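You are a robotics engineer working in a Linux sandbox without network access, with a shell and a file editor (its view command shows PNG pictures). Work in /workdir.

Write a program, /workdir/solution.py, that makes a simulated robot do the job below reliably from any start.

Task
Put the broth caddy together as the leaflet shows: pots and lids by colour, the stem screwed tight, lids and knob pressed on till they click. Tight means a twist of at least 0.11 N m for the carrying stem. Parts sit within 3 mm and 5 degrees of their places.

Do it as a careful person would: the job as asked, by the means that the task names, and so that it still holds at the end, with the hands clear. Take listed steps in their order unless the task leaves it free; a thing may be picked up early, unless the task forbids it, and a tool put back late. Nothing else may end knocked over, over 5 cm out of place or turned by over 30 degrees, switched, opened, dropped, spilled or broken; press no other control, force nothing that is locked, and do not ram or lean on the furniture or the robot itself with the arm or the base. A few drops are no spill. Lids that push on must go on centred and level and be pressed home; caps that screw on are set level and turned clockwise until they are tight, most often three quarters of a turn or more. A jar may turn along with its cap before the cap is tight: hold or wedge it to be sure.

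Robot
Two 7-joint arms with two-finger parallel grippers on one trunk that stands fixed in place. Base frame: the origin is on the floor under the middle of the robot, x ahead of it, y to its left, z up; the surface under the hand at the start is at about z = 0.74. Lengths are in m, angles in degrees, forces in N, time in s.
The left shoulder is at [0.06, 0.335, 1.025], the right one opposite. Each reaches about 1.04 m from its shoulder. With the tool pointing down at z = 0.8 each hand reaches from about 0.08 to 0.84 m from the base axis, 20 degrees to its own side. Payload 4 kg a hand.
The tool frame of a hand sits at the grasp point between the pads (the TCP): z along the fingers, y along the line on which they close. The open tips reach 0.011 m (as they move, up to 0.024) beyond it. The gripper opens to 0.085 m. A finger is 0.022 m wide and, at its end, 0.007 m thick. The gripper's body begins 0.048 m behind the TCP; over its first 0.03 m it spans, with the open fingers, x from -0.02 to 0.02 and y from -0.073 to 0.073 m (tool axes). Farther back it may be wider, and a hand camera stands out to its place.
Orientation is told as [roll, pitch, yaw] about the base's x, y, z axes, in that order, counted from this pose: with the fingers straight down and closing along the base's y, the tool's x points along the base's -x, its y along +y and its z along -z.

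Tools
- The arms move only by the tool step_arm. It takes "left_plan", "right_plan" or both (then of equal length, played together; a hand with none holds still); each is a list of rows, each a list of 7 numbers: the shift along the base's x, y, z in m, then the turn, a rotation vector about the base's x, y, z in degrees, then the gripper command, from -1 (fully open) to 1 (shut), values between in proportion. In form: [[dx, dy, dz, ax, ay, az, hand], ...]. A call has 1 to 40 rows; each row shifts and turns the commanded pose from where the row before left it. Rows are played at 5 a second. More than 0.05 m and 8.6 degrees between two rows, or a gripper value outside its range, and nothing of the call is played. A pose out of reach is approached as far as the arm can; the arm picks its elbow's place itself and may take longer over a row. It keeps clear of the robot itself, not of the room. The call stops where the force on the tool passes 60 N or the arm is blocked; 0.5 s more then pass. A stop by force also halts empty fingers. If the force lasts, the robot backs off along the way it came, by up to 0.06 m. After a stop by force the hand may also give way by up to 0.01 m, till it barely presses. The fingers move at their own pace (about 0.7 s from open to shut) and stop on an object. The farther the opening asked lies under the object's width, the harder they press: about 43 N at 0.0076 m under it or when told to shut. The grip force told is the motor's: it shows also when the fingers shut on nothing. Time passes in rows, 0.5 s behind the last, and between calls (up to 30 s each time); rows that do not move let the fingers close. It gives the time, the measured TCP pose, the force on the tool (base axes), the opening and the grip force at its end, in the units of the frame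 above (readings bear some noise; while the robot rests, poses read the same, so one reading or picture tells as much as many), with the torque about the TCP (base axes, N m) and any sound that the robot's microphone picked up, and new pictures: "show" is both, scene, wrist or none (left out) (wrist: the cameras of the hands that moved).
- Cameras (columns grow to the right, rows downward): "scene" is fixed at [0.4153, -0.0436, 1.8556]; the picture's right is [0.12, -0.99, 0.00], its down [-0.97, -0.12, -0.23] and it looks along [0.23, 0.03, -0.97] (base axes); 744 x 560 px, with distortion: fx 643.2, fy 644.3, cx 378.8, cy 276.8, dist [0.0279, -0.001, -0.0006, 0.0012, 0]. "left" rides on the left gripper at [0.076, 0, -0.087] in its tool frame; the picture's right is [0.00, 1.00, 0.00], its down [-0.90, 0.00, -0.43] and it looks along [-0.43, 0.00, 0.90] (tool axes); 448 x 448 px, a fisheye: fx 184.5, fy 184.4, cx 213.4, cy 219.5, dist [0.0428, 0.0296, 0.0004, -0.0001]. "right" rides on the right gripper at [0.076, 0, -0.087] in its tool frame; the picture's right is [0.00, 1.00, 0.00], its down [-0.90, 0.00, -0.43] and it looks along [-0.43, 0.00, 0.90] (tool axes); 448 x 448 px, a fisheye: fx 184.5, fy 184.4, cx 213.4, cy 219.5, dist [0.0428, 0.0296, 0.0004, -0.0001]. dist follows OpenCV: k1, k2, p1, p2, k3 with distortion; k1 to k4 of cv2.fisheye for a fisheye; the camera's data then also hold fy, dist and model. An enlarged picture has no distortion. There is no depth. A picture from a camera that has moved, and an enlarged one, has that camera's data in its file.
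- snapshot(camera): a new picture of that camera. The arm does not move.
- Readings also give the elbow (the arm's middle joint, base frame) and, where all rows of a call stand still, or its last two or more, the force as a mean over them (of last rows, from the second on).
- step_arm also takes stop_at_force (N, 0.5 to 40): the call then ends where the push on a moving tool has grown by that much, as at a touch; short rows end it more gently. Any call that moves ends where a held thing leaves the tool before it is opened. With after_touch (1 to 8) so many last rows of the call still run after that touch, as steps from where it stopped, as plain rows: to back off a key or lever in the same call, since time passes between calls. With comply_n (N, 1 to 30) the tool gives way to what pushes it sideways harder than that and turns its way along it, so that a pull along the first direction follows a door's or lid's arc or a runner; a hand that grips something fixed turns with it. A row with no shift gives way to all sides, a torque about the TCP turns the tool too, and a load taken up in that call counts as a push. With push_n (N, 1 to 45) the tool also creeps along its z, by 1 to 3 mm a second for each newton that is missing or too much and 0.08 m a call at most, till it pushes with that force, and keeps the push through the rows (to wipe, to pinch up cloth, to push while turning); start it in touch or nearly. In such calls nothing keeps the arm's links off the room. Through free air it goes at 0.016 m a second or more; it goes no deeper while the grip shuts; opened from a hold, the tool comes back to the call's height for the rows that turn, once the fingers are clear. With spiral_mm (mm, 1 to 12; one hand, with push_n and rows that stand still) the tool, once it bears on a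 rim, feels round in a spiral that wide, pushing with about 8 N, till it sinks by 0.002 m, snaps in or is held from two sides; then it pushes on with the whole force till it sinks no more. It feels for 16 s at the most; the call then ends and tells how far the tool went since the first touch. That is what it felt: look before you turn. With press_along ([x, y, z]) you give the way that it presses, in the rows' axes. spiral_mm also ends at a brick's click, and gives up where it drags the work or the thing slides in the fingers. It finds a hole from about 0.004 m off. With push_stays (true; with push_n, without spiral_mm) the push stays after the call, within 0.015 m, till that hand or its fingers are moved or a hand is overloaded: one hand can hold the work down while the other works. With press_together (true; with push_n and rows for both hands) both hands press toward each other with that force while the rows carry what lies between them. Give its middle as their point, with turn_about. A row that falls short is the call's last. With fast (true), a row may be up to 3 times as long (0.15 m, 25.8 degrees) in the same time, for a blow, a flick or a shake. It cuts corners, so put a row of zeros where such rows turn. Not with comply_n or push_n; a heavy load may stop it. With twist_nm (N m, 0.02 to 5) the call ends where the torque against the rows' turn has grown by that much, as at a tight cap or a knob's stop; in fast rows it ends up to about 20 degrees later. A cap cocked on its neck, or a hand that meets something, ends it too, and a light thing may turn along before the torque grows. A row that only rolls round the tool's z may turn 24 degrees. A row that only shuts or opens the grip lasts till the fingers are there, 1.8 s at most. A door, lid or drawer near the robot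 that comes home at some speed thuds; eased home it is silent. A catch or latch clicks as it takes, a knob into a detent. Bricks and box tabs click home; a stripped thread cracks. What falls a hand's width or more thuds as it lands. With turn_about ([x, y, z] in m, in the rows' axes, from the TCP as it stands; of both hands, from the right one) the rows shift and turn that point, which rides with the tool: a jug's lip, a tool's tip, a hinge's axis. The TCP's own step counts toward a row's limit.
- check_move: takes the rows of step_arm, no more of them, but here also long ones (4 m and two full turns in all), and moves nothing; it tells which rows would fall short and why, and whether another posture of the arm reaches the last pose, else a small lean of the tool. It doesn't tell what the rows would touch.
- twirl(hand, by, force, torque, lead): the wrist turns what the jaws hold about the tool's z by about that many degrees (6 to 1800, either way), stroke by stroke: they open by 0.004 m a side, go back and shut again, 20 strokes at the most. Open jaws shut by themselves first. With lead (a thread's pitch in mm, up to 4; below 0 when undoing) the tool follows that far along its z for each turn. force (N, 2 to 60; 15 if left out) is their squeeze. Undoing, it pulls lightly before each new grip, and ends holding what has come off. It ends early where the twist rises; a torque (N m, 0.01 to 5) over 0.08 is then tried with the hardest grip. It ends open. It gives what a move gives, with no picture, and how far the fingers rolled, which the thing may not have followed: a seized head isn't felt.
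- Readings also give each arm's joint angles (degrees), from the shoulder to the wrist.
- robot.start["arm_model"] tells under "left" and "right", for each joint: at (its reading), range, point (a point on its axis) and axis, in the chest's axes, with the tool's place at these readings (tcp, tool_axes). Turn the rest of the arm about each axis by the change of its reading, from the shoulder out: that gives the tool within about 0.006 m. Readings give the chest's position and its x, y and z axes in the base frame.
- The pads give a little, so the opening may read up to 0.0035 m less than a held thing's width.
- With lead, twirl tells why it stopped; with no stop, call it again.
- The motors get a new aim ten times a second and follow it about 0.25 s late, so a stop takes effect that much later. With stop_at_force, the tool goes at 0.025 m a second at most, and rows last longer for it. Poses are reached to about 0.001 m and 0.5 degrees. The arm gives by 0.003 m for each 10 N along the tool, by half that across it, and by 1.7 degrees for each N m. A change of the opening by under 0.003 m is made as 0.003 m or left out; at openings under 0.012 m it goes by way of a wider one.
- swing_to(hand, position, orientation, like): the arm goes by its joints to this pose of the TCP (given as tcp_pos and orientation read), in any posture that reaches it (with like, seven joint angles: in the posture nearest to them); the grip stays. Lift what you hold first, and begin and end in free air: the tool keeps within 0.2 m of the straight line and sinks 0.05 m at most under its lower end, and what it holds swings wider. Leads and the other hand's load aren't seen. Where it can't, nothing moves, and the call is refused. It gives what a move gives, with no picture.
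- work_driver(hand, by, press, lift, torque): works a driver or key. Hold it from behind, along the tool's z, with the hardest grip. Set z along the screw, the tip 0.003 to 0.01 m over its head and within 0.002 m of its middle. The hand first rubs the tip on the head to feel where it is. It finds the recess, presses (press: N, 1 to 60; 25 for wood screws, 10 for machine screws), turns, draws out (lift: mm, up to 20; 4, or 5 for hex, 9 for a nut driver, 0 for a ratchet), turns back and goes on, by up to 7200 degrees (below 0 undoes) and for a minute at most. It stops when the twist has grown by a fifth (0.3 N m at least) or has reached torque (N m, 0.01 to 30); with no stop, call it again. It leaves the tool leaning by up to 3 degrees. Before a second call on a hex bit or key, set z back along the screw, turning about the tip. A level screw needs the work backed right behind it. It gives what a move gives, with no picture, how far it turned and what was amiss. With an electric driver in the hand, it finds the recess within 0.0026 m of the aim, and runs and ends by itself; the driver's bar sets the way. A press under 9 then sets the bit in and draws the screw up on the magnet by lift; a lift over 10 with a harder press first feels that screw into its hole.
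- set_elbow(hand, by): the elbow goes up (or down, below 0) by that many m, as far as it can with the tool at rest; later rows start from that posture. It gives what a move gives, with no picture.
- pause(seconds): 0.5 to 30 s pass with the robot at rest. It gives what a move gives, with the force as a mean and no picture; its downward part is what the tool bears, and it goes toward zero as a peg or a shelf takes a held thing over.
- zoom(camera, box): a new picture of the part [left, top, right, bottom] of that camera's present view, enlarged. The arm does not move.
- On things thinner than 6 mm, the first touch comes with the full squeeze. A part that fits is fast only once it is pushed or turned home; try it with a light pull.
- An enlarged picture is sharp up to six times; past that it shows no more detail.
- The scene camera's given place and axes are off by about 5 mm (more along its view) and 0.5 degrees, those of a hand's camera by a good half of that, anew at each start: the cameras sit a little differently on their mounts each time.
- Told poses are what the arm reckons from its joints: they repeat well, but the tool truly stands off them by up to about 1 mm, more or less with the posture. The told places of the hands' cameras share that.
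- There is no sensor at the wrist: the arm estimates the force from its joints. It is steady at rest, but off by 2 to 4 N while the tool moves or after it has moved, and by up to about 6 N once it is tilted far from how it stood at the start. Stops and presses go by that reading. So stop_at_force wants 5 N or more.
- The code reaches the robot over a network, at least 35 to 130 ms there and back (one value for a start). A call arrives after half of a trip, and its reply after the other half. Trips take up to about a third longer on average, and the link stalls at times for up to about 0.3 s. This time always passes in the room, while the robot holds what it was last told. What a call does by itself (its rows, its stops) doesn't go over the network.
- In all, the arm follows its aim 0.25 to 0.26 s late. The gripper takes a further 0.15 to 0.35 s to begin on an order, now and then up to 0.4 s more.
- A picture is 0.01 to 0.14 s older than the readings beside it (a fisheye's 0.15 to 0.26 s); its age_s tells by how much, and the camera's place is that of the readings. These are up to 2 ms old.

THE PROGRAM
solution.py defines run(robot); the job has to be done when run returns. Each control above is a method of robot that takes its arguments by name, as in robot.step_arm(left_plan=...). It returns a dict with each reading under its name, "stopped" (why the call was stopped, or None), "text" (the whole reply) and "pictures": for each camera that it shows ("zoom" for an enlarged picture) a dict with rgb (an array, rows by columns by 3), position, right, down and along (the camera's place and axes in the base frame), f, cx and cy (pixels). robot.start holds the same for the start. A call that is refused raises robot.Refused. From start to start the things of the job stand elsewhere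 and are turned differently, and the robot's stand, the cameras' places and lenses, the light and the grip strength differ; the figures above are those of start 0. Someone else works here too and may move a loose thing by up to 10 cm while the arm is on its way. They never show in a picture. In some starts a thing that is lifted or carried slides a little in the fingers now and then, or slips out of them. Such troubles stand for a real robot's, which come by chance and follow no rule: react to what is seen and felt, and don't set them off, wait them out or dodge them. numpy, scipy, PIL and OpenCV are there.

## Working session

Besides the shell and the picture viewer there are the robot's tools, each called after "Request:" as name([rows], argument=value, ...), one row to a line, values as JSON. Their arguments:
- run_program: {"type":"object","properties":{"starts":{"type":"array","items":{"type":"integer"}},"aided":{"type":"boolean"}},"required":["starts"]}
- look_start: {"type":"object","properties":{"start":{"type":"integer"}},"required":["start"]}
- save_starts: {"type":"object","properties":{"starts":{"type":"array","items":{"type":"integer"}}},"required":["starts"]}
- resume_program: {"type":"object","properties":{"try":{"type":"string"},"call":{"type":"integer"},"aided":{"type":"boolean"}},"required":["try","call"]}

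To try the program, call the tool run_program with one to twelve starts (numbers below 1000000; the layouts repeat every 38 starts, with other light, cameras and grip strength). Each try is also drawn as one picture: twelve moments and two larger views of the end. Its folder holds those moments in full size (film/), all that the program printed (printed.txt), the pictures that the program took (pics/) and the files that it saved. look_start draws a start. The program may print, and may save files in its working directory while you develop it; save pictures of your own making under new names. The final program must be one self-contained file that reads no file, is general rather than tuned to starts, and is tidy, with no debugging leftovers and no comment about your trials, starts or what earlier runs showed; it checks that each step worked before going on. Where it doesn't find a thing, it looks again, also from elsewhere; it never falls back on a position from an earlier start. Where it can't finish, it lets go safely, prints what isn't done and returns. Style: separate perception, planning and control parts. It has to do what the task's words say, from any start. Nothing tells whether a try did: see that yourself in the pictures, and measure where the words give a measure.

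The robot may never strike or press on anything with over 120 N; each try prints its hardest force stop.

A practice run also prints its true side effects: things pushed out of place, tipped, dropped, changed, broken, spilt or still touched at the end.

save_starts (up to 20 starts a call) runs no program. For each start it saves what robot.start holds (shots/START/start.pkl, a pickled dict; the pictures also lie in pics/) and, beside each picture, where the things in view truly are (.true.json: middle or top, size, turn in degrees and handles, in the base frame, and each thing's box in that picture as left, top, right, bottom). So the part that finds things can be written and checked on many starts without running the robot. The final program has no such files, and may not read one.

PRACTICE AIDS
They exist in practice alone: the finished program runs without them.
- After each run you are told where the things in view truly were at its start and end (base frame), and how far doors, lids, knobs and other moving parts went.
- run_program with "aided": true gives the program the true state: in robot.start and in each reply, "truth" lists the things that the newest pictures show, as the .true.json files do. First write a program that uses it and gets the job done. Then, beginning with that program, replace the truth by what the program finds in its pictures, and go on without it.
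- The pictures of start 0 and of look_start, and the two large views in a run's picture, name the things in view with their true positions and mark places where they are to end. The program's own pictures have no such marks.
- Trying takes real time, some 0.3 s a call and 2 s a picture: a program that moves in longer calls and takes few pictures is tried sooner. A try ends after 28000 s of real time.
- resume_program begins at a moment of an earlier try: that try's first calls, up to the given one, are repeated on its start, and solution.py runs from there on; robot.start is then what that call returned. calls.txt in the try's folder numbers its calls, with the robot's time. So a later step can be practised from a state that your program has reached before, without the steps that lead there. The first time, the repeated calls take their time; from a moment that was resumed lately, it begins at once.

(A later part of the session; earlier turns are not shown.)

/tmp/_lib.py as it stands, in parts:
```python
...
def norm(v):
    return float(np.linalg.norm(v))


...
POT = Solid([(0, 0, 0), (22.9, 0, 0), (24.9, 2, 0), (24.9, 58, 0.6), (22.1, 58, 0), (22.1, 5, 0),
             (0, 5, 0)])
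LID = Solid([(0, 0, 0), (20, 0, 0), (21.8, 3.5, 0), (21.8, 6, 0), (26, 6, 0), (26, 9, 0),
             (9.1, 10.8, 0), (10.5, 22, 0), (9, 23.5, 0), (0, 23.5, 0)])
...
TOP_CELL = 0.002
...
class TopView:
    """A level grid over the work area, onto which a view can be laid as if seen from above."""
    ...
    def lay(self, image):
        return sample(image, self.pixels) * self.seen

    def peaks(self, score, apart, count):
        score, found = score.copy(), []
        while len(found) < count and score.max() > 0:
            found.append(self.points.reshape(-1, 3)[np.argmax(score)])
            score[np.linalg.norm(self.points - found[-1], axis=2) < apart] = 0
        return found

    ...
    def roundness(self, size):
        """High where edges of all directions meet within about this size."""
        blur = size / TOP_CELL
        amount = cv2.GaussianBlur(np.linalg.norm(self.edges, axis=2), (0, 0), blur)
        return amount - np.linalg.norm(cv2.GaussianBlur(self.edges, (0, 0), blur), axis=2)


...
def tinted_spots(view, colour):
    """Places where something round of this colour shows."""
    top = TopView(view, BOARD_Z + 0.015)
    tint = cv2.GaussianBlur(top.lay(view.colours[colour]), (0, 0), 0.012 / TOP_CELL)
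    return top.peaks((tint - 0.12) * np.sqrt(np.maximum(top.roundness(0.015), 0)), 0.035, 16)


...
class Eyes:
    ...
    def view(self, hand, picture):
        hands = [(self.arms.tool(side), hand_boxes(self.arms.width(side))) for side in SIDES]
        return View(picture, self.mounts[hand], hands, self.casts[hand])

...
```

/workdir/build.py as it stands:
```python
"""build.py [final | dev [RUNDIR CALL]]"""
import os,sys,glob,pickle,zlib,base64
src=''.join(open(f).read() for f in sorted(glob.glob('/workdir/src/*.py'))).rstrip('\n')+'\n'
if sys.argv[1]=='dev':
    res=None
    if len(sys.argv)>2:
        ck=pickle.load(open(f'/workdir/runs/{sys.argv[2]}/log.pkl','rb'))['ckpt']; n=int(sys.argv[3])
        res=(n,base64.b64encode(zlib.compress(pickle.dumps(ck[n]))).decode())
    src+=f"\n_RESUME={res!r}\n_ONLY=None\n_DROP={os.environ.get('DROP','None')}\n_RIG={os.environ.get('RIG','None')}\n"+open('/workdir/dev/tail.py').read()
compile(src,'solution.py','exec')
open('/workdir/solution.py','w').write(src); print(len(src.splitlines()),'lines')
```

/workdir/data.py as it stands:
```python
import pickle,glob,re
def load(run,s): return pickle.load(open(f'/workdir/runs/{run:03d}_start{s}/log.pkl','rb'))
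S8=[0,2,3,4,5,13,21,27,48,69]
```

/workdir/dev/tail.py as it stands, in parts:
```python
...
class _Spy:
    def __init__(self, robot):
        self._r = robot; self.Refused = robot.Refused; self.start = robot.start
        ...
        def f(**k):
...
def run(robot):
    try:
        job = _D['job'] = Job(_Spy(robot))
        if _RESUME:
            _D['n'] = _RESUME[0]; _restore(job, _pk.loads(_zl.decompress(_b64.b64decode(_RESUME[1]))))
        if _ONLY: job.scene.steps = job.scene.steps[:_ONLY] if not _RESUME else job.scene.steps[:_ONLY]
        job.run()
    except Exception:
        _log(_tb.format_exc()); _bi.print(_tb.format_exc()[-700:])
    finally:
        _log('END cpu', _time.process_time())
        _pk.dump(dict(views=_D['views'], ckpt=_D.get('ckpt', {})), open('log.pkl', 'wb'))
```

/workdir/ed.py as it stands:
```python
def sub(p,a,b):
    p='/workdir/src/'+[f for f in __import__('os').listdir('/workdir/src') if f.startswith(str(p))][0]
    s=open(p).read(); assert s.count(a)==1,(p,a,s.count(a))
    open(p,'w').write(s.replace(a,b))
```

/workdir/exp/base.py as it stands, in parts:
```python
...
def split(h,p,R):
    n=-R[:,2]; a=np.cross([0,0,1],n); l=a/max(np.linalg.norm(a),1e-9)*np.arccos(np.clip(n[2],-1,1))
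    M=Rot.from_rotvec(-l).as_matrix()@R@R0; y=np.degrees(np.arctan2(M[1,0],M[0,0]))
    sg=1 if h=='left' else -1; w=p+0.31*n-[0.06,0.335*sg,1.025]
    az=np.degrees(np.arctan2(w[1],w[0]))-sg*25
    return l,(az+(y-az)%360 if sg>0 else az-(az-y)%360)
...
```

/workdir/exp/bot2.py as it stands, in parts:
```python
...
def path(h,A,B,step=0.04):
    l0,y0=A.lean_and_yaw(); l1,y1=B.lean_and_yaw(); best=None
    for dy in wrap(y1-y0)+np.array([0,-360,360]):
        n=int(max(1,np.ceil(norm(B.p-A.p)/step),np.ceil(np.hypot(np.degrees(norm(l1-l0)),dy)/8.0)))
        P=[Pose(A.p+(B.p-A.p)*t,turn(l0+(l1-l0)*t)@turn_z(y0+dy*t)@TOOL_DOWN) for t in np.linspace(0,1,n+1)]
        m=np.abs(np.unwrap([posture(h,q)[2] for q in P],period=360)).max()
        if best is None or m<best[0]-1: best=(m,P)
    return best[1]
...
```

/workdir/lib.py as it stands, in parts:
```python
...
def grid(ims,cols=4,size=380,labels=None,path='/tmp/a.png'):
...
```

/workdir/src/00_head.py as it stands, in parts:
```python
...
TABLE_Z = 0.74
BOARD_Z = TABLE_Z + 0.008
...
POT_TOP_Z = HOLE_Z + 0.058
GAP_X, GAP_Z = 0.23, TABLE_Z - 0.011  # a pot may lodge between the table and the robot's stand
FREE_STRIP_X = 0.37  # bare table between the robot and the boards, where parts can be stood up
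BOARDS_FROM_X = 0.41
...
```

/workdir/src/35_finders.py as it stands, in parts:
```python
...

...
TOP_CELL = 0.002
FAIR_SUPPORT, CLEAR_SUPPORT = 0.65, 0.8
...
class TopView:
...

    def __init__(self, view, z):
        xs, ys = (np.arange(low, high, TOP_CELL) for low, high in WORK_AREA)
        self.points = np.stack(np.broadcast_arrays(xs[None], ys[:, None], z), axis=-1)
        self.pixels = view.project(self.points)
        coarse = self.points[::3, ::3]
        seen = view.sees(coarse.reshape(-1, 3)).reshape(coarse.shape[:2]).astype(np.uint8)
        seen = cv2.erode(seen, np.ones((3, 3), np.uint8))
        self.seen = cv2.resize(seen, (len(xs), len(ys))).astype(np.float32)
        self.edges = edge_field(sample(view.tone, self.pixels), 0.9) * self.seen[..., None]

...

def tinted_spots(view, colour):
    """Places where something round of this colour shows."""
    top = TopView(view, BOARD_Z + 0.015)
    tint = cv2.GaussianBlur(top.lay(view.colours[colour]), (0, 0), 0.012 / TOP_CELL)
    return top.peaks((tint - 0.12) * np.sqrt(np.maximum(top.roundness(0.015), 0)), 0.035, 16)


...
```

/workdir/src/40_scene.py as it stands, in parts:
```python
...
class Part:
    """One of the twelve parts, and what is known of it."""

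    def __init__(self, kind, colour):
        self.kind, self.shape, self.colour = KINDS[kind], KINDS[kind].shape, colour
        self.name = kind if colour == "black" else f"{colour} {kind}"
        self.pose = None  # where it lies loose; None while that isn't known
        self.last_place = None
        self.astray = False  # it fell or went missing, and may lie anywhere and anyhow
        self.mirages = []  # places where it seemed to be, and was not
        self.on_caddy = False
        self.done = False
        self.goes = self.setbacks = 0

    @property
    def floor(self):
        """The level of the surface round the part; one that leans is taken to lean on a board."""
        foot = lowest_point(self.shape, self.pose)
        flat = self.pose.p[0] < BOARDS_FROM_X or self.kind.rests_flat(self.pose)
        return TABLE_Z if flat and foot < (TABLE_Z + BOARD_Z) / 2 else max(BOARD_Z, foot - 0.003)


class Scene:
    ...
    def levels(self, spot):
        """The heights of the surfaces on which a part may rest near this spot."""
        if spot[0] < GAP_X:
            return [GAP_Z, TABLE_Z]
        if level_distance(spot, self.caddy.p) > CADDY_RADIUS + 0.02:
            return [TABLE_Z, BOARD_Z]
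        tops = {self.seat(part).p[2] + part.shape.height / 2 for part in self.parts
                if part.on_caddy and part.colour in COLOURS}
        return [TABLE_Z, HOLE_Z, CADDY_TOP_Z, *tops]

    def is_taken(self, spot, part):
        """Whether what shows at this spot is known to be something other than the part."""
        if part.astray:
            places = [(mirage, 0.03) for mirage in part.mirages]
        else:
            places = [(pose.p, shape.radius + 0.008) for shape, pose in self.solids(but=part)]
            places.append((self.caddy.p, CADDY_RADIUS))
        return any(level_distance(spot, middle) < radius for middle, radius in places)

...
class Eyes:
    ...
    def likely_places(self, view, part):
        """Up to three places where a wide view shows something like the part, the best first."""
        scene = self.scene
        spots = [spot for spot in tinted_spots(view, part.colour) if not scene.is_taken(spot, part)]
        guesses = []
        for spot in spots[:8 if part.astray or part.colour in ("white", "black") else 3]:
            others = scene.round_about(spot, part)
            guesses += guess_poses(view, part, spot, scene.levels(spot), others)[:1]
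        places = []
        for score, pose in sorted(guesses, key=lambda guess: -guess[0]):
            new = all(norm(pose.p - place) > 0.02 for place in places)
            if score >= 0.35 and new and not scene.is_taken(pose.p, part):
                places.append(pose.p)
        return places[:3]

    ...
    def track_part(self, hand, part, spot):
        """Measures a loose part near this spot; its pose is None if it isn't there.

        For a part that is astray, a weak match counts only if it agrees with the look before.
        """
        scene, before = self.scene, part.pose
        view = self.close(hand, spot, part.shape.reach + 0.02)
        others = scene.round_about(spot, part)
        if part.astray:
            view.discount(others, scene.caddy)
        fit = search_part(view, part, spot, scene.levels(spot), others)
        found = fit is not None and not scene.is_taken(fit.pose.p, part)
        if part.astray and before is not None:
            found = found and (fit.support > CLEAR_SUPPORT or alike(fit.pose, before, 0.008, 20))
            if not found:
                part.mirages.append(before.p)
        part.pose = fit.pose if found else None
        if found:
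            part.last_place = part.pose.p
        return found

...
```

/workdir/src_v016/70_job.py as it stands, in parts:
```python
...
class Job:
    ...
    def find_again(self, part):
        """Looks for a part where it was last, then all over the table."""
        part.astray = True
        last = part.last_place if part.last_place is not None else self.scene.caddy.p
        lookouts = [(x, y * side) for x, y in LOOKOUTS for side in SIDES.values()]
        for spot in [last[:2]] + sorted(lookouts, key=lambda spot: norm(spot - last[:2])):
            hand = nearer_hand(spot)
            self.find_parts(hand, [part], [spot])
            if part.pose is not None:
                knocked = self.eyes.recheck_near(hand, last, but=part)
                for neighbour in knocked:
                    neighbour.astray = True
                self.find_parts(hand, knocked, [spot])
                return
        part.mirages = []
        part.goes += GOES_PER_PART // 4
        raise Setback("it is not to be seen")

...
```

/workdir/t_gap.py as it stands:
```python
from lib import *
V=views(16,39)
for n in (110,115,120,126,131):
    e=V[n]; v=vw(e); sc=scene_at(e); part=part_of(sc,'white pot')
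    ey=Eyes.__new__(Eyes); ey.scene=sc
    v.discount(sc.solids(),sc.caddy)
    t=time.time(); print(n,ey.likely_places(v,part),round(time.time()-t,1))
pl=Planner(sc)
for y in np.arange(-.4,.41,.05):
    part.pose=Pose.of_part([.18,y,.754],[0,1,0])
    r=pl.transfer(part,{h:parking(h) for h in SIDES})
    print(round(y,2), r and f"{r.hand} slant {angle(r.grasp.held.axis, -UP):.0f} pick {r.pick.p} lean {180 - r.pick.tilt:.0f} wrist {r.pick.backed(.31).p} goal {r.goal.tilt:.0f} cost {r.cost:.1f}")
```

View /workdir/runs/019_start105/film.png

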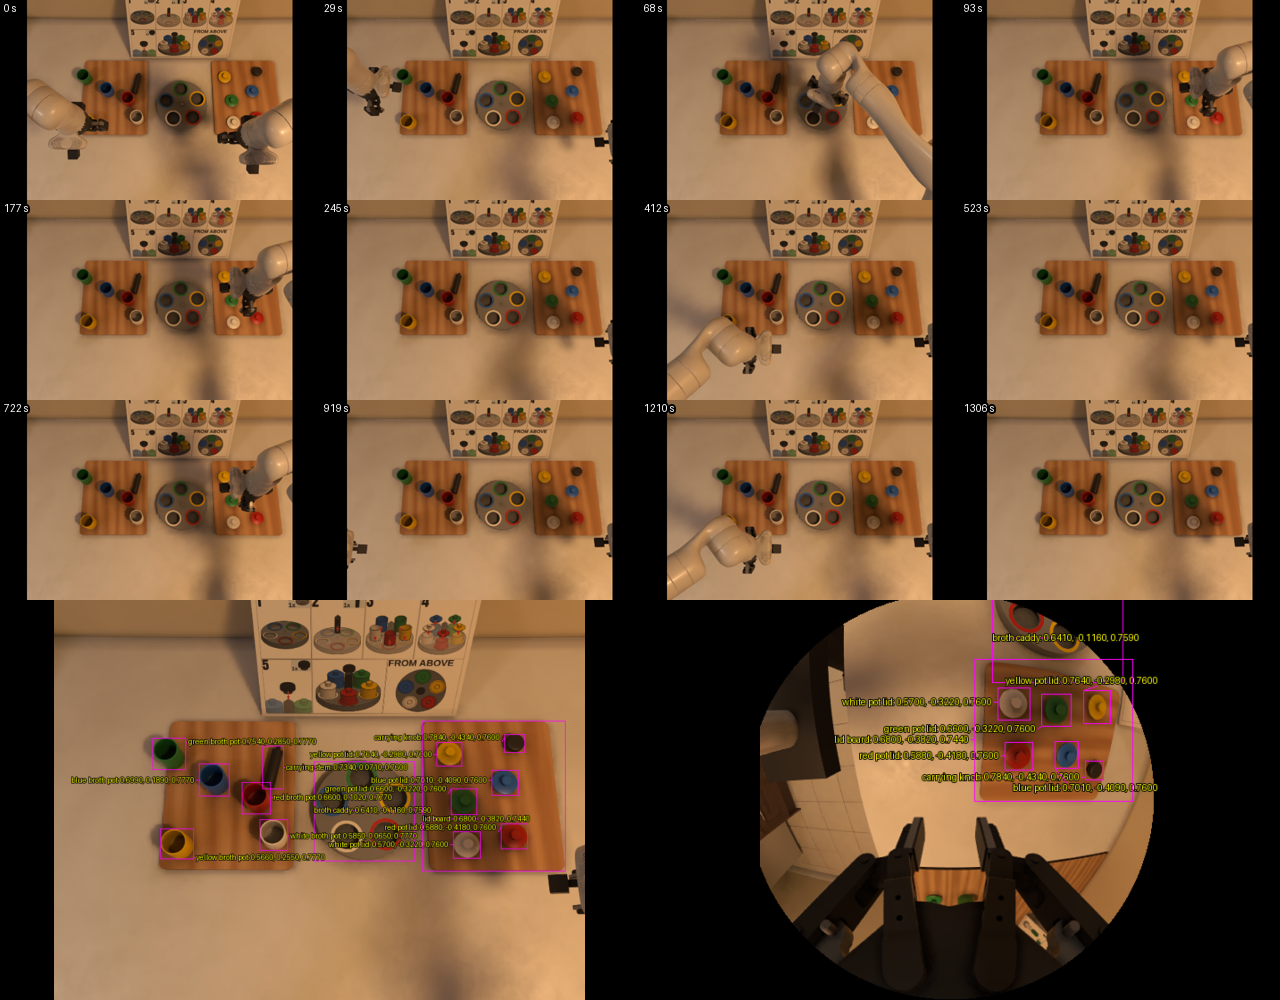

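```bash
cd /workdir && sed -i 's/_ONLY=None/_ONLY={os.environ.get('"'ONLY'"','"'None'"')}/' build.py && grep -n ONLY build.py && ONLY=1 python build.py dev && python - <<'E'
import cv2,glob,numpy as np
import sys; sys.path.insert(0,'/workdir')
from lib import grid
fs=sorted(glob.glob('/workdir/runs/019_start105/pics/*.png'))
sel=[f for f in fs if int(f.split('/')[-1][:3]) in (12,13,14,15,16,17,18,19,20,22,23,24,25,27,28,52,53,54,55,57)]
grid([cv2.imread(f) for f in sel],5,300,[f.split('/')[-1] for f in sel])
E
```

```text
9:    src+=f"\n_RESUME={res!r}\n_ONLY={os.environ.get('ONLY','None')}\n_DROP={os.environ.get('DROP','None')}\n_RIG={os.environ.get('RIG','None')}\n"+open('/workdir/dev/tail.py').read()
2242 lines
```

View /tmp/a.png

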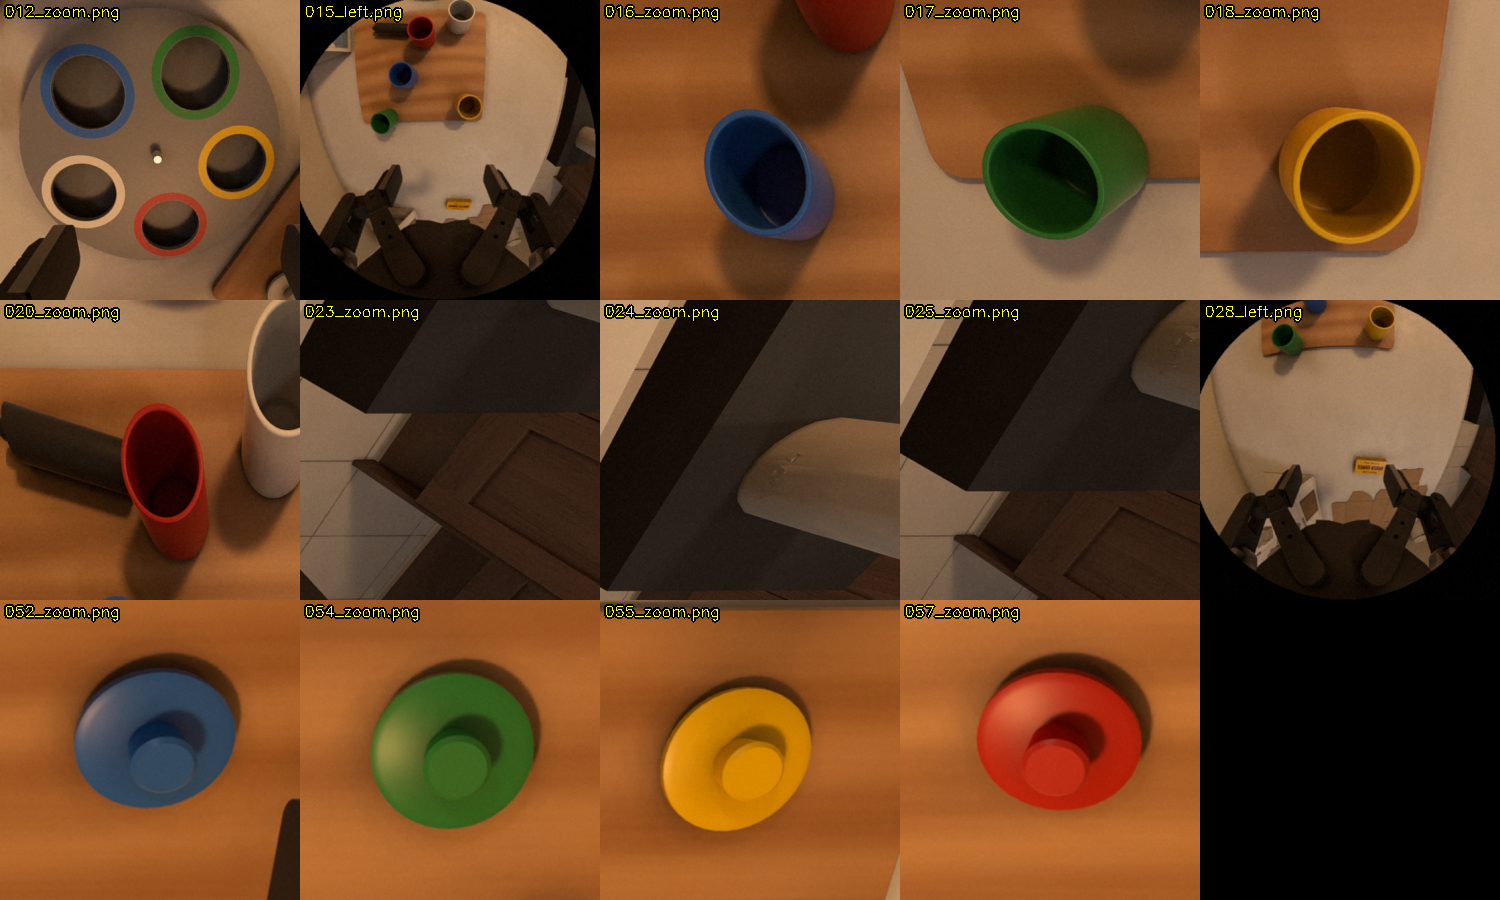

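```bash
cd /workdir && python - <<'E'
from ed import sub
sub(35,'''def tinted_spots(view, colour):
    """Places where something round of this colour shows."""
    top = TopView(view, BOARD_Z + 0.015)
    tint = cv2.GaussianBlur(top.lay(view.colours[colour]), (0, 0), 0.012 / TOP_CELL)
    return top.peaks((tint - 0.12) * np.sqrt(np.maximum(top.roundness(0.015), 0)), 0.035, 16)
''','''def tinted_spots(view, part):
    """Places where the part may lie and something round of its colour shows."""
    top = TopView(view, BOARD_Z + 0.015, part.nearest_x)
    tint = cv2.GaussianBlur(top.lay(view.colours[part.colour]), (0, 0), 0.012 / TOP_CELL)
    return top.peaks((tint - 0.12) * np.sqrt(np.maximum(top.roundness(0.015), 0)), 0.035, 16)
''')
sub(35,'''WORK_AREA = ((0.14, 0.93), (-0.66, 0.66))  # the ranges of x and y
''','')
sub(35,'''    def __init__(self, view, z):
        xs, ys = (np.arange(low, high, TOP_CELL) for low, high in WORK_AREA)
''','''    def __init__(self, view, z, from_x=TABLE_FROM_X):
        xs, ys = np.arange(from_x, TABLE_TO_X, TOP_CELL), np.arange(-TABLE_TO_Y, TABLE_TO_Y, TOP_CELL)
'''.replace('''xs, ys = np.arange(from_x, TABLE_TO_X, TOP_CELL), np.arange(-TABLE_TO_Y, TABLE_TO_Y, TOP_CELL)''','''xs = np.arange(from_x, TABLE_TO_X, TOP_CELL)
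        ys = np.arange(-TABLE_TO_Y, TABLE_TO_Y, TOP_CELL)'''))
sub('00','''GAP_X, GAP_Z = 0.23, TABLE_Z - 0.011  # a pot may lodge between the table and the robot's stand
''','''TABLE_FROM_X, TABLE_TO_X, TABLE_TO_Y = 0.22, 0.93, 0.66  # the part of the table that is searched
GAP_FROM_X, GAP_Z = 0.14, TABLE_Z - 0.011  # things may lodge between the table and the robot
''')
sub(40,"if spot[0] < GAP_X:","if spot[0] < TABLE_FROM_X:")
sub(40,'''    @property
    def floor(self):''','''    @property
    def nearest_x(self):
        """How near to the robot it may lie; stem and knob would fall right through the gap."""
        return GAP_FROM_X if self.astray and self.shape in (POT, LID) else TABLE_FROM_X

    @property
    def floor(self):''')
sub(40,'''        if part.astray:
            places = [(mirage''','''        if spot[0] < part.nearest_x:
            return True
        if part.astray:
            places = [(mirage''')
sub(40,"tinted_spots(view, part.colour)","tinted_spots(view, part)")
sub(40,'''        if found:
            part.last_place = part.pose.p
''','''        if found and (before is not None or not part.astray):
            part.last_place = part.pose.p
''')
sub(70,'''        """Looks for a part where it was last, then all over the table."""''','''        """Looks for a part where it was last, then all over; each mirage moves the search on."""''')
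sub(70,'''        for spot in [last[:2]] + sorted(lookouts, key=lambda spot: norm(spot - last[:2])):
''','''        spots = [last[:2]] + sorted(lookouts, key=lambda spot: norm(spot - last[:2]))
        for spot in np.roll(spots, -len(part.mirages), axis=0):
''')
E
grep -n "last_place" src/*.py; grep -n "WORK_AREA\|tinted_spots" *.py src/*.py | grep -v solution
```

```text
src/40_scene.py:13:        self.last_place = None
src/40_scene.py:227:            part.last_place = part.pose.p
src/60_control.py:61:                load.part.last_place = (load.part.last_place + 3 * self.tool(hand).p) / 4
src/70_job.py:106:        last = part.last_place if part.last_place is not None else self.scene.caddy.p
src/70_job.py:181:        grasp.part.pose, grasp.part.last_place, grasp.part.astray = goal, goal.p, False
src/70_job.py:298:        part.on_caddy, part.last_place = False, self.scene.seat(part).p
t_find.py:13:                spots=tinted_spots(v,col); spots=[p for p in spots if norm(p[:2]-c['centre'][:2])>.11 and all(norm(p-q)>.035 for q in taken)]
src/35_finders.py:145:def tinted_spots(view, part):
src/40_scene.py:187:        spots = [spot for spot in tinted_spots(view, part) if not scene.is_taken(spot, part)]
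```

```bash
cd /workdir && python t_gap.py | head -5; ONLY=1 python build.py dev
```

```text
110 [array([ 0.5841, -0.0185,  0.773 ]), array([ 0.5208, -0.0239,  0.773 ]), array([ 0.6129, -0.0802,  0.773 ])] 9.8
115 [array([0.1841, 0.0118, 0.7588]), array([ 0.5117, -0.0116,  0.773 ]), array([0.826 , 0.0714, 0.7698])] 9.0
120 [array([ 0.601 , -0.0127,  0.773 ]), array([0.8445, 0.0093, 0.7795]), array([ 0.5371, -0.0178,  0.773 ])] 10.5
126 [array([0.1821, 0.0105, 0.7588]), array([ 0.6078, -0.082 ,  0.7782]), array([ 0.8671, -0.1711,  0.7689])] 10.4
131 [array([ 0.6253, -0.0798,  0.773 ]), array([ 0.5927, -0.0266,  0.7782]), array([ 0.5354, -0.0235,  0.773 ])] 12.1
2251 lines
```

Request:
run_program(starts=[101,105,108,110], aided=true)

```text
start 101: the program ran to its end; ended at 0 s after 0 calls; force stops 0; side effects: none; picture: runs/020_start101/film.png
truly, at the start (base frame, m): broth caddy middle [0.59, -0.11, 0.759], turned -90.0 degrees; red broth pot middle [0.624, 0.061, 0.777], turned 174.0 degrees; yellow broth pot middle [0.518, 0.257, 0.777], turned -91.0 degrees; green broth pot middle [0.722, 0.187, 0.777], turned 115.0 degrees; blue broth pot middle [0.611, 0.28, 0.777], turned -141.0 degrees; white broth pot middle [0.493, 0.101, 0.777], turned 127.0 degrees; carrying stem middle [0.718, 0.033, 0.76], turned -143.0 degrees; carrying knob middle [0.739, -0.406, 0.76], turned -106.0 degrees; red pot lid middle [0.502, -0.378, 0.76], turned -125.0 degrees; yellow pot lid middle [0.7, -0.322, 0.76], turned -90.0 degrees; green pot lid middle [0.615, -0.307, 0.76], turned -156.0 degrees; blue pot lid middle [0.655, -0.452, 0.76], turned 163.0 degrees; white pot lid middle [0.517, -0.273, 0.76], turned 128.0 degrees; pot board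 middle [0.63, 0.162, 0.744], turned -90.0 degrees; lid board middle [0.63, -0.382, 0.744], turned -90.0 degrees
truly, at the end (base frame, m): broth caddy middle [0.59, -0.11, 0.759], turned -90.0 degrees; red broth pot middle [0.624, 0.061, 0.777], turned 174.0 degrees; yellow broth pot middle [0.518, 0.257, 0.777], turned -91.0 degrees; green broth pot middle [0.722, 0.187, 0.777], turned 115.0 degrees; blue broth pot middle [0.611, 0.28, 0.777], turned -141.0 degrees; white broth pot middle [0.493, 0.101, 0.777], turned 127.0 degrees; carrying stem middle [0.718, 0.033, 0.76], turned -143.0 degrees; carrying knob middle [0.739, -0.406, 0.76], turned -106.0 degrees; red pot lid middle [0.502, -0.378, 0.76], turned -125.0 degrees; yellow pot lid middle [0.7, -0.322, 0.76], turned -90.0 degrees; green pot lid middle [0.615, -0.307, 0.76], turned -156.0 degrees; blue pot lid middle [0.655, -0.452, 0.76], turned 163.0 degrees; white pot lid middle [0.517, -0.273, 0.76], turned 128.0 degrees; pot board middle [0.63, 0.162, 0.744], turned -90.0 degrees; lid board middle [0.63, -0.382, 0.744], turned -90.0 degrees
Traceback (most recent call last):
  File "solution.py", line 2246, in run
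    job.run()
    ~~~~~~~^^
  File "solution.py", line 2089, in run
    self.assemble()
    ~~~~~~~~~~~~~^^
  File "solution.py", line 2082, in assemble
    self.survey()
    ~~~~~~~~~~~^^
  File "solution.py", line 1830, in survey
    stem, pots, lids, knob = scene.steps
    ^^^^^^^^^^^^^^^^^^^^^^
ValueError: not enough values to unpack (expected 4, got 1)

start 105: the program ran to its end; ended at 0 s after 0 calls; force stops 0; side effects: none; picture: runs/020_start105/film.png
truly, at the start (base frame, m): broth caddy middle [0.641, -0.116, 0.759], turned -87.0 degrees; red broth pot middle [0.66, 0.102, 0.777], turned -90.0 degrees; yellow broth pot middle [0.566, 0.255, 0.777], turned 10.0 degrees; green broth pot middle [0.754, 0.285, 0.777], turned 30.0 degrees; blue broth pot middle [0.699, 0.189, 0.777], turned 31.0 degrees; white broth pot middle [0.585, 0.065, 0.777], turned 115.0 degrees; carrying stem middle [0.734, 0.071, 0.76], turned -10.0 degrees; carrying knob middle [0.784, -0.434, 0.76], turned -25.0 degrees; red pot lid middle [0.588, -0.418, 0.76], turned -112.0 degrees; yellow pot lid middle [0.764, -0.298, 0.76], turned -60.0 degrees; green pot lid middle [0.66, -0.322, 0.76], turned -90.0 degrees; blue pot lid middle [0.701, -0.409, 0.76], turned 35.0 degrees; white pot lid middle [0.57, -0.322, 0.76], turned -90.0 degrees; pot board middle [0.68, 0.162, 0.744], turned -90.0 degrees; lid board middle [0.68, -0.382, 0.744], turned -90.0 degrees
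truly, at the end (base frame, m): broth caddy middle [0.641, -0.116, 0.759], turned -87.0 degrees; red broth pot middle [0.66, 0.102, 0.777], turned -90.0 degrees; yellow broth pot middle [0.566, 0.255, 0.777], turned 10.0 degrees; green broth pot middle [0.754, 0.285, 0.777], turned 30.0 degrees; blue broth pot middle [0.699, 0.189, 0.777], turned 31.0 degrees; white broth pot middle [0.585, 0.065, 0.777], turned 115.0 degrees; carrying stem middle [0.734, 0.071, 0.76], turned -10.0 degrees; carrying knob middle [0.784, -0.434, 0.76], turned -25.0 degrees; red pot lid middle [0.588, -0.418, 0.76], turned -112.0 degrees; yellow pot lid middle [0.764, -0.298, 0.76], turned -60.0 degrees; green pot lid middle [0.66, -0.322, 0.76], turned -90.0 degrees; blue pot lid middle [0.701, -0.409, 0.76], turned 35.0 degrees; white pot lid middle [0.57, -0.322, 0.76], turned -90.0 degrees; pot board middle [0.68, 0.162, 0.744], turned -90.0 degrees; lid board middle [0.68, -0.382, 0.744], turned -90.0 degrees
Traceback (most recent call last):
  File "solution.py", line 2246, in run
    job.run()
    ~~~~~~~^^
  File "solution.py", line 2089, in run
    self.assemble()
    ~~~~~~~~~~~~~^^
  File "solution.py", line 2082, in assemble
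    self.survey()
    ~~~~~~~~~~~^^
  File "solution.py", line 1830, in survey
    stem, pots, lids, knob = scene.steps
    ^^^^^^^^^^^^^^^^^^^^^^
ValueError: not enough values to unpack (expected 4, got 1)

start 108: the program ran to its end; ended at 0 s after 0 calls; force stops 0; side effects: none; picture: runs/020_start108/film.png
truly, at the start (base frame, m): broth caddy middle [0.568, -0.054, 0.759], turned -84.0 degrees; red broth pot middle [0.61, 0.152, 0.777], turned -90.0 degrees; yellow broth pot middle [0.454, 0.304, 0.774], turned -171.0 degrees; green broth pot middle [0.635, 0.369, 0.773], turned -40.0 degrees; blue broth pot middle [0.559, 0.359, 0.775], turned -177.0 degrees; white broth pot middle [0.484, 0.125, 0.777], turned 148.0 degrees; carrying stem middle [0.7, 0.152, 0.792], turned -90.0 degrees; carrying knob middle [0.787, -0.436, 0.76], turned -10.0 degrees; red pot lid middle [0.538, -0.481, 0.756], turned -13.0 degrees; yellow pot lid middle [0.739, -0.26, 0.76], turned -86.0 degrees; green pot lid middle [0.61, -0.272, 0.76], turned -90.0 degrees; blue pot lid middle [0.651, -0.441, 0.76], turned -27.0 degrees; white pot lid middle [0.528, -0.307, 0.76], turned -55.0 degrees; pot board middle [0.63, 0.212, 0.744], turned -90.0 degrees; lid board middle [0.63, -0.332, 0.744], turned -90.0 degrees
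truly, at the end (base frame, m): broth caddy middle [0.568, -0.054, 0.759], turned -84.0 degrees; red broth pot middle [0.61, 0.152, 0.777], turned -90.0 degrees; yellow broth pot middle [0.454, 0.304, 0.774], turned -171.0 degrees; green broth pot middle [0.635, 0.369, 0.773], turned -40.0 degrees; blue broth pot middle [0.559, 0.359, 0.775], turned -177.0 degrees; white broth pot middle [0.484, 0.125, 0.777], turned 148.0 degrees; carrying stem middle [0.7, 0.152, 0.792], turned -90.0 degrees; carrying knob middle [0.787, -0.436, 0.76], turned -10.0 degrees; red pot lid middle [0.538, -0.481, 0.756], turned -13.0 degrees; yellow pot lid middle [0.739, -0.26, 0.76], turned -86.0 degrees; green pot lid middle [0.61, -0.272, 0.76], turned -90.0 degrees; blue pot lid middle [0.651, -0.441, 0.76], turned -27.0 degrees; white pot lid middle [0.528, -0.307, 0.76], turned -55.0 degrees; pot board middle [0.63, 0.212, 0.744], turned -90.0 degrees; lid board middle [0.63, -0.332, 0.744], turned -90.0 degrees
Traceback (most recent call last):
  File "solution.py", line 2246, in run
    job.run()
    ~~~~~~~^^
  File "solution.py", line 2089, in run
    self.assemble()
    ~~~~~~~~~~~~~^^
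  File "solution.py", line 2082, in assemble
    self.survey()
    ~~~~~~~~~~~^^
  File "solution.py", line 1830, in survey
    stem, pots, lids, knob = scene.steps
    ^^^^^^^^^^^^^^^^^^^^^^
ValueError: not enough values to unpack (expected 4, got 1)

start 110: the program ran to its end; ended at 0 s after 0 calls; force stops 0; side effects: none; picture: runs/020_start110/film.png
truly, at the start (base frame, m): broth caddy middle [0.638, -0.013, 0.759], turned -94.0 degrees; red broth pot middle [0.704, 0.176, 0.777], turned 0.0 degrees; yellow broth pot middle [0.567, 0.303, 0.777], turned -144.0 degrees; green broth pot middle [0.75, 0.258, 0.777], turned 73.0 degrees; blue broth pot middle [0.66, 0.322, 0.777], turned -90.0 degrees; white broth pot middle [0.595, 0.149, 0.777], turned 137.0 degrees; carrying stem middle [0.809, 0.168, 0.76], turned -62.0 degrees; carrying knob middle [0.784, -0.307, 0.76], turned -166.0 degrees; red pot lid middle [0.616, -0.423, 0.758], turned 171.0 degrees; yellow pot lid middle [0.758, -0.176, 0.76], turned -137.0 degrees; green pot lid middle [0.669, -0.191, 0.76], turned 179.0 degrees; blue pot lid middle [0.693, -0.405, 0.76], turned -2.0 degrees; white pot lid middle [0.534, -0.286, 0.76], turned 115.0 degrees; lid board middle [0.675, -0.283, 0.744], turned -91.0 degrees; pot board middle [0.68, 0.262, 0.744], turned -90.0 degrees
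truly, at the end (base frame, m): broth caddy middle [0.638, -0.013, 0.759], turned -94.0 degrees; red broth pot middle [0.704, 0.176, 0.777], turned 0.0 degrees; yellow broth pot middle [0.567, 0.303, 0.777], turned -144.0 degrees; green broth pot middle [0.75, 0.258, 0.777], turned 73.0 degrees; blue broth pot middle [0.66, 0.322, 0.777], turned -90.0 degrees; white broth pot middle [0.595, 0.149, 0.777], turned 137.0 degrees; carrying stem middle [0.809, 0.168, 0.76], turned -62.0 degrees; carrying knob middle [0.784, -0.307, 0.76], turned -166.0 degrees; red pot lid middle [0.616, -0.423, 0.758], turned 171.0 degrees; yellow pot lid middle [0.758, -0.176, 0.76], turned -137.0 degrees; green pot lid middle [0.669, -0.191, 0.76], turned 179.0 degrees; blue pot lid middle [0.693, -0.405, 0.76], turned -2.0 degrees; white pot lid middle [0.534, -0.286, 0.76], turned 115.0 degrees; lid board middle [0.675, -0.283, 0.744], turned -91.0 degrees; pot board middle [0.68, 0.262, 0.744], turned -90.0 degrees
Traceback (most recent call last):
  File "solution.py", line 2246, in run
    job.run()
    ~~~~~~~^^
  File "solution.py", line 2089, in run
    self.assemble()
    ~~~~~~~~~~~~~^^
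  File "solution.py", line 2082, in assemble
    self.survey()
    ~~~~~~~~~~~^^
  File "solution.py", line 1830, in survey
    stem, pots, lids, knob = scene.steps
    ^^^^^^^^^^^^^^^^^^^^^^
ValueError: not enough values to unpack (expected 4, got 1)
```

```bash
cd /workdir && python - <<'E'
s=open('dev/tail.py').read()
s=s.replace("        if _ONLY: job.scene.steps = job.scene.steps[:_ONLY] if not _RESUME else job.scene.steps[:_ONLY]\n","""        if _ONLY:
            nxt = job.scene.next_part
            job.scene.next_part = lambda: (lambda p: p if any(p in s for s in job.scene.steps[:_ONLY]) else None)(nxt())
""")
open('dev/tail.py','w').write(s)
E
ONLY=1 python build.py dev
```

```text
2253 lines
```

Request:
run_program(starts=[101,105,108,110], aided=true)

```text
start 101: the program ran to its end; ended at 362 s after 116 calls; force stops 0; side effects: none; picture: runs/021_start101/film.png
truly, at the start (base frame, m): broth caddy middle [0.59, -0.11, 0.759], turned -90.0 degrees; red broth pot middle [0.624, 0.061, 0.777], turned 174.0 degrees; yellow broth pot middle [0.518, 0.257, 0.777], turned -91.0 degrees; green broth pot middle [0.722, 0.187, 0.777], turned 115.0 degrees; blue broth pot middle [0.611, 0.28, 0.777], turned -141.0 degrees; white broth pot middle [0.493, 0.101, 0.777], turned 127.0 degrees; carrying stem middle [0.718, 0.033, 0.76], turned -143.0 degrees; carrying knob middle [0.739, -0.406, 0.76], turned -106.0 degrees; red pot lid middle [0.502, -0.378, 0.76], turned -125.0 degrees; yellow pot lid middle [0.7, -0.322, 0.76], turned -90.0 degrees; green pot lid middle [0.615, -0.307, 0.76], turned -156.0 degrees; blue pot lid middle [0.655, -0.452, 0.76], turned 163.0 degrees; white pot lid middle [0.517, -0.273, 0.76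], turned 128.0 degrees; pot board middle [0.63, 0.162, 0.744], turned -90.0 degrees; lid board middle [0.63, -0.382, 0.744], turned -90.0 degrees
truly, at the end (base frame, m): broth caddy middle [0.589, -0.113, 0.759], turned -92.0 degrees; red broth pot middle [0.624, 0.061, 0.777], turned 174.0 degrees; yellow broth pot middle [0.518, 0.257, 0.777], turned -91.0 degrees; green broth pot middle [0.722, 0.187, 0.777], turned 115.0 degrees; blue broth pot middle [0.611, 0.28, 0.777], turned -141.0 degrees; white broth pot middle [0.493, 0.101, 0.777], turned 127.0 degrees; carrying stem middle [0.589, -0.113, 0.811], turned -152.0 degrees; carrying knob middle [0.739, -0.406, 0.76], turned -106.0 degrees; red pot lid middle [0.502, -0.378, 0.76], turned -125.0 degrees; yellow pot lid middle [0.7, -0.322, 0.76], turned -90.0 degrees; green pot lid middle [0.615, -0.307, 0.76], turned -156.0 degrees; blue pot lid middle [0.655, -0.452, 0.76], turned 163.0 degrees; white pot lid middle [0.517, -0.273, 0.76], turned 128.0 degrees; broth cube pack middle [0.51, 0.61, 0.749], turned -6.0 degrees; lid board middle [0.63, -0.382, 0.744], turned -90.0 degrees; brown mailer right inner wall middle [0.357, 0.666, 0.741], turned to 0.0 degrees (shut 90.0, open 0.0)
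truly, parts that move: brown mailer right inner wall turns from 90 (shut) to 0 (open) degrees: 0 at the start, 0 to 0 on the way, 0 at the end; brown mailer right wall top turns from 90 (shut) to 0 (open) degrees: 0 at the start, 0 to 0 on the way, 0 at the end
Not done: white pot, blue pot, green pot, yellow pot, red pot, white lid, blue lid, green lid, yellow lid, red lid, knob

start 105: the program ran to its end; ended at 464 s after 134 calls; force stops 0; side effects: none; picture: runs/021_start105/film.png
truly, at the start (base frame, m): broth caddy middle [0.641, -0.116, 0.759], turned -87.0 degrees; red broth pot middle [0.66, 0.102, 0.777], turned -90.0 degrees; yellow broth pot middle [0.566, 0.255, 0.777], turned 10.0 degrees; green broth pot middle [0.754, 0.285, 0.777], turned 30.0 degrees; blue broth pot middle [0.699, 0.189, 0.777], turned 31.0 degrees; white broth pot middle [0.585, 0.065, 0.777], turned 115.0 degrees; carrying stem middle [0.734, 0.071, 0.76], turned -10.0 degrees; carrying knob middle [0.784, -0.434, 0.76], turned -25.0 degrees; red pot lid middle [0.588, -0.418, 0.76], turned -112.0 degrees; yellow pot lid middle [0.764, -0.298, 0.76], turned -60.0 degrees; green pot lid middle [0.66, -0.322, 0.76], turned -90.0 degrees; blue pot lid middle [0.701, -0.409, 0.76], turned 35.0 degrees; white pot lid middle [0.57, -0.322, 0.76], turned -90.0 degrees; pot board middle [0.68, 0.162, 0.744], turned -90.0 degrees; lid board middle [0.68, -0.382, 0.744], turned -90.0 degrees
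truly, at the end (base frame, m): broth caddy middle [0.641, -0.119, 0.759], turned -88.0 degrees; red broth pot middle [0.66, 0.102, 0.777], turned -90.0 degrees; yellow broth pot middle [0.566, 0.255, 0.777], turned 10.0 degrees; green broth pot middle [0.754, 0.285, 0.777], turned 30.0 degrees; blue broth pot middle [0.699, 0.189, 0.777], turned 31.0 degrees; white broth pot middle [0.585, 0.065, 0.777], turned 115.0 degrees; carrying stem middle [0.641, -0.119, 0.811], turned -109.0 degrees; carrying knob middle [0.784, -0.434, 0.76], turned -25.0 degrees; red pot lid middle [0.588, -0.418, 0.76], turned -112.0 degrees; yellow pot lid middle [0.764, -0.298, 0.76], turned -60.0 degrees; green pot lid middle [0.66, -0.322, 0.76], turned -90.0 degrees; blue pot lid middle [0.701, -0.409, 0.76], turned 35.0 degrees; white pot lid middle [0.57, -0.322, 0.76], turned -90.0 degrees; lid board middle [0.68, -0.382, 0.744], turned -90.0 degrees; pot board middle [0.68, 0.162, 0.744], turned -90.0 degrees
truly, parts that move: brown mailer right inner wall turns from 90 (shut) to 0 (open) degrees: 0 at the start, 0 to 0 on the way, 0 at the end; brown mailer right wall top turns from 90 (shut) to 0 (open) degrees: 0 at the start, 0 to 0 on the way, 0 at the end; brown mailer right outer wall turns from 90 (shut) to 0 (open) degrees: -0 at the start, -0 to -0 on the way, -0 at the end
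Not done: white pot, blue pot, green pot, yellow pot, red pot, white lid, blue lid, green lid, yellow lid, red lid, knob

start 108: the program ran to its end; ended at 275 s after 86 calls; force stops 0; side effects: none; picture: runs/021_start108/film.png
truly, at the start (base frame, m): broth caddy middle [0.568, -0.054, 0.759], turned -84.0 degrees; red broth pot middle [0.61, 0.152, 0.777], turned -90.0 degrees; yellow broth pot middle [0.454, 0.304, 0.774], turned -171.0 degrees; green broth pot middle [0.635, 0.369, 0.773], turned -40.0 degrees; blue broth pot middle [0.559, 0.359, 0.775], turned -177.0 degrees; white broth pot middle [0.484, 0.125, 0.777], turned 148.0 degrees; carrying stem middle [0.7, 0.152, 0.792], turned -90.0 degrees; carrying knob middle [0.787, -0.436, 0.76], turned -10.0 degrees; red pot lid middle [0.538, -0.481, 0.756], turned -13.0 degrees; yellow pot lid middle [0.739, -0.26, 0.76], turned -86.0 degrees; green pot lid middle [0.61, -0.272, 0.76], turned -90.0 degrees; blue pot lid middle [0.651, -0.441, 0.76], turned -27.0 degrees; white pot lid middle [0.528, -0.307, 0.76], turned -55.0 degrees; pot board middle [0.63, 0.212, 0.744], turned -90.0 degrees; lid board middle [0.63, -0.332, 0.744], turned -90.0 degrees
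truly, at the end (base frame, m): broth caddy middle [0.566, -0.056, 0.759], turned -85.0 degrees; red broth pot middle [0.61, 0.152, 0.777], turned -90.0 degrees; yellow broth pot middle [0.454, 0.304, 0.774], turned -171.0 degrees; green broth pot middle [0.635, 0.369, 0.773], turned -40.0 degrees; blue broth pot middle [0.559, 0.359, 0.775], turned -177.0 degrees; white broth pot middle [0.484, 0.125, 0.777], turned 148.0 degrees; carrying stem middle [0.566, -0.056, 0.811], turned -130.0 degrees; carrying knob middle [0.787, -0.436, 0.76], turned -10.0 degrees; red pot lid middle [0.538, -0.481, 0.756], turned -13.0 degrees; yellow pot lid middle [0.739, -0.26, 0.76], turned -86.0 degrees; green pot lid middle [0.61, -0.272, 0.76], turned -90.0 degrees; blue pot lid middle [0.651, -0.441, 0.76], turned -27.0 degrees; white pot lid middle [0.528, -0.307, 0.76], turned -55.0 degrees; lid board middle [0.63, -0.332, 0.744], turned -90.0 degrees; broth cube pack middle [0.51, 0.66, 0.749], turned -6.0 degrees; pot board middle [0.63, 0.212, 0.744], turned -90.0 degrees
truly, parts that move: brown mailer right inner wall turns from 90 (shut) to 0 (open) degrees: 0 at the start, 0 to 0 on the way, 0 at the end
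Not done: white pot, blue pot, green pot, yellow pot, red pot, white lid, blue lid, green lid, yellow lid, red lid, knob

start 110: the program ran to its end; ended at 308 s after 96 calls; force stops 0; side effects: none; picture: runs/021_start110/film.png
truly, at the start (base frame, m): broth caddy middle [0.638, -0.013, 0.759], turned -94.0 degrees; red broth pot middle [0.704, 0.176, 0.777], turned 0.0 degrees; yellow broth pot middle [0.567, 0.303, 0.777], turned -144.0 degrees; green broth pot middle [0.75, 0.258, 0.777], turned 73.0 degrees; blue broth pot middle [0.66, 0.322, 0.777], turned -90.0 degrees; white broth pot middle [0.595, 0.149, 0.777], turned 137.0 degrees; carrying stem middle [0.809, 0.168, 0.76], turned -62.0 degrees; carrying knob middle [0.784, -0.307, 0.76], turned -166.0 degrees; red pot lid middle [0.616, -0.423, 0.758], turned 171.0 degrees; yellow pot lid middle [0.758, -0.176, 0.76], turned -137.0 degrees; green pot lid middle [0.669, -0.191, 0.76], turned 179.0 degrees; blue pot lid middle [0.693, -0.405, 0.76], turned -2.0 degrees; white pot lid middle [0.534, -0.286, 0.76], turned 115.0 degrees; lid board middle [0.675, -0.283, 0.744], turned -91.0 degrees; pot board middle [0.68, 0.262, 0.744], turned -90.0 degrees
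truly, at the end (base frame, m): broth caddy middle [0.637, -0.015, 0.759], turned -97.0 degrees; red broth pot middle [0.704, 0.176, 0.777], turned 0.0 degrees; yellow broth pot middle [0.567, 0.303, 0.777], turned -144.0 degrees; green broth pot middle [0.75, 0.258, 0.777], turned 73.0 degrees; blue broth pot middle [0.66, 0.322, 0.777], turned -90.0 degrees; white broth pot middle [0.595, 0.149, 0.777], turned 137.0 degrees; carrying stem middle [0.637, -0.015, 0.811], turned -35.0 degrees; carrying knob middle [0.784, -0.307, 0.76], turned -166.0 degrees; red pot lid middle [0.616, -0.423, 0.758], turned 171.0 degrees; yellow pot lid middle [0.758, -0.176, 0.76], turned -137.0 degrees; green pot lid middle [0.669, -0.191, 0.76], turned 179.0 degrees; blue pot lid middle [0.693, -0.405, 0.76], turned -2.0 degrees; white pot lid middle [0.534, -0.286, 0.76], turned 115.0 degrees; lid board middle [0.675, -0.283, 0.744], turned -91.0 degrees; pot board middle [0.68, 0.262, 0.744], turned -90.0 degrees; broth cube pack middle [0.56, 0.71, 0.749], turned -6.0 degrees
truly, parts that move: brown mailer right inner wall turns from 90 (shut) to 0 (open) degrees: 0 at the start, 0 to 0 on the way, 0 at the end
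Not done: white pot, blue pot, green pot, yellow pot, red pot, white lid, blue lid, green lid, yellow lid, red lid, knob
```

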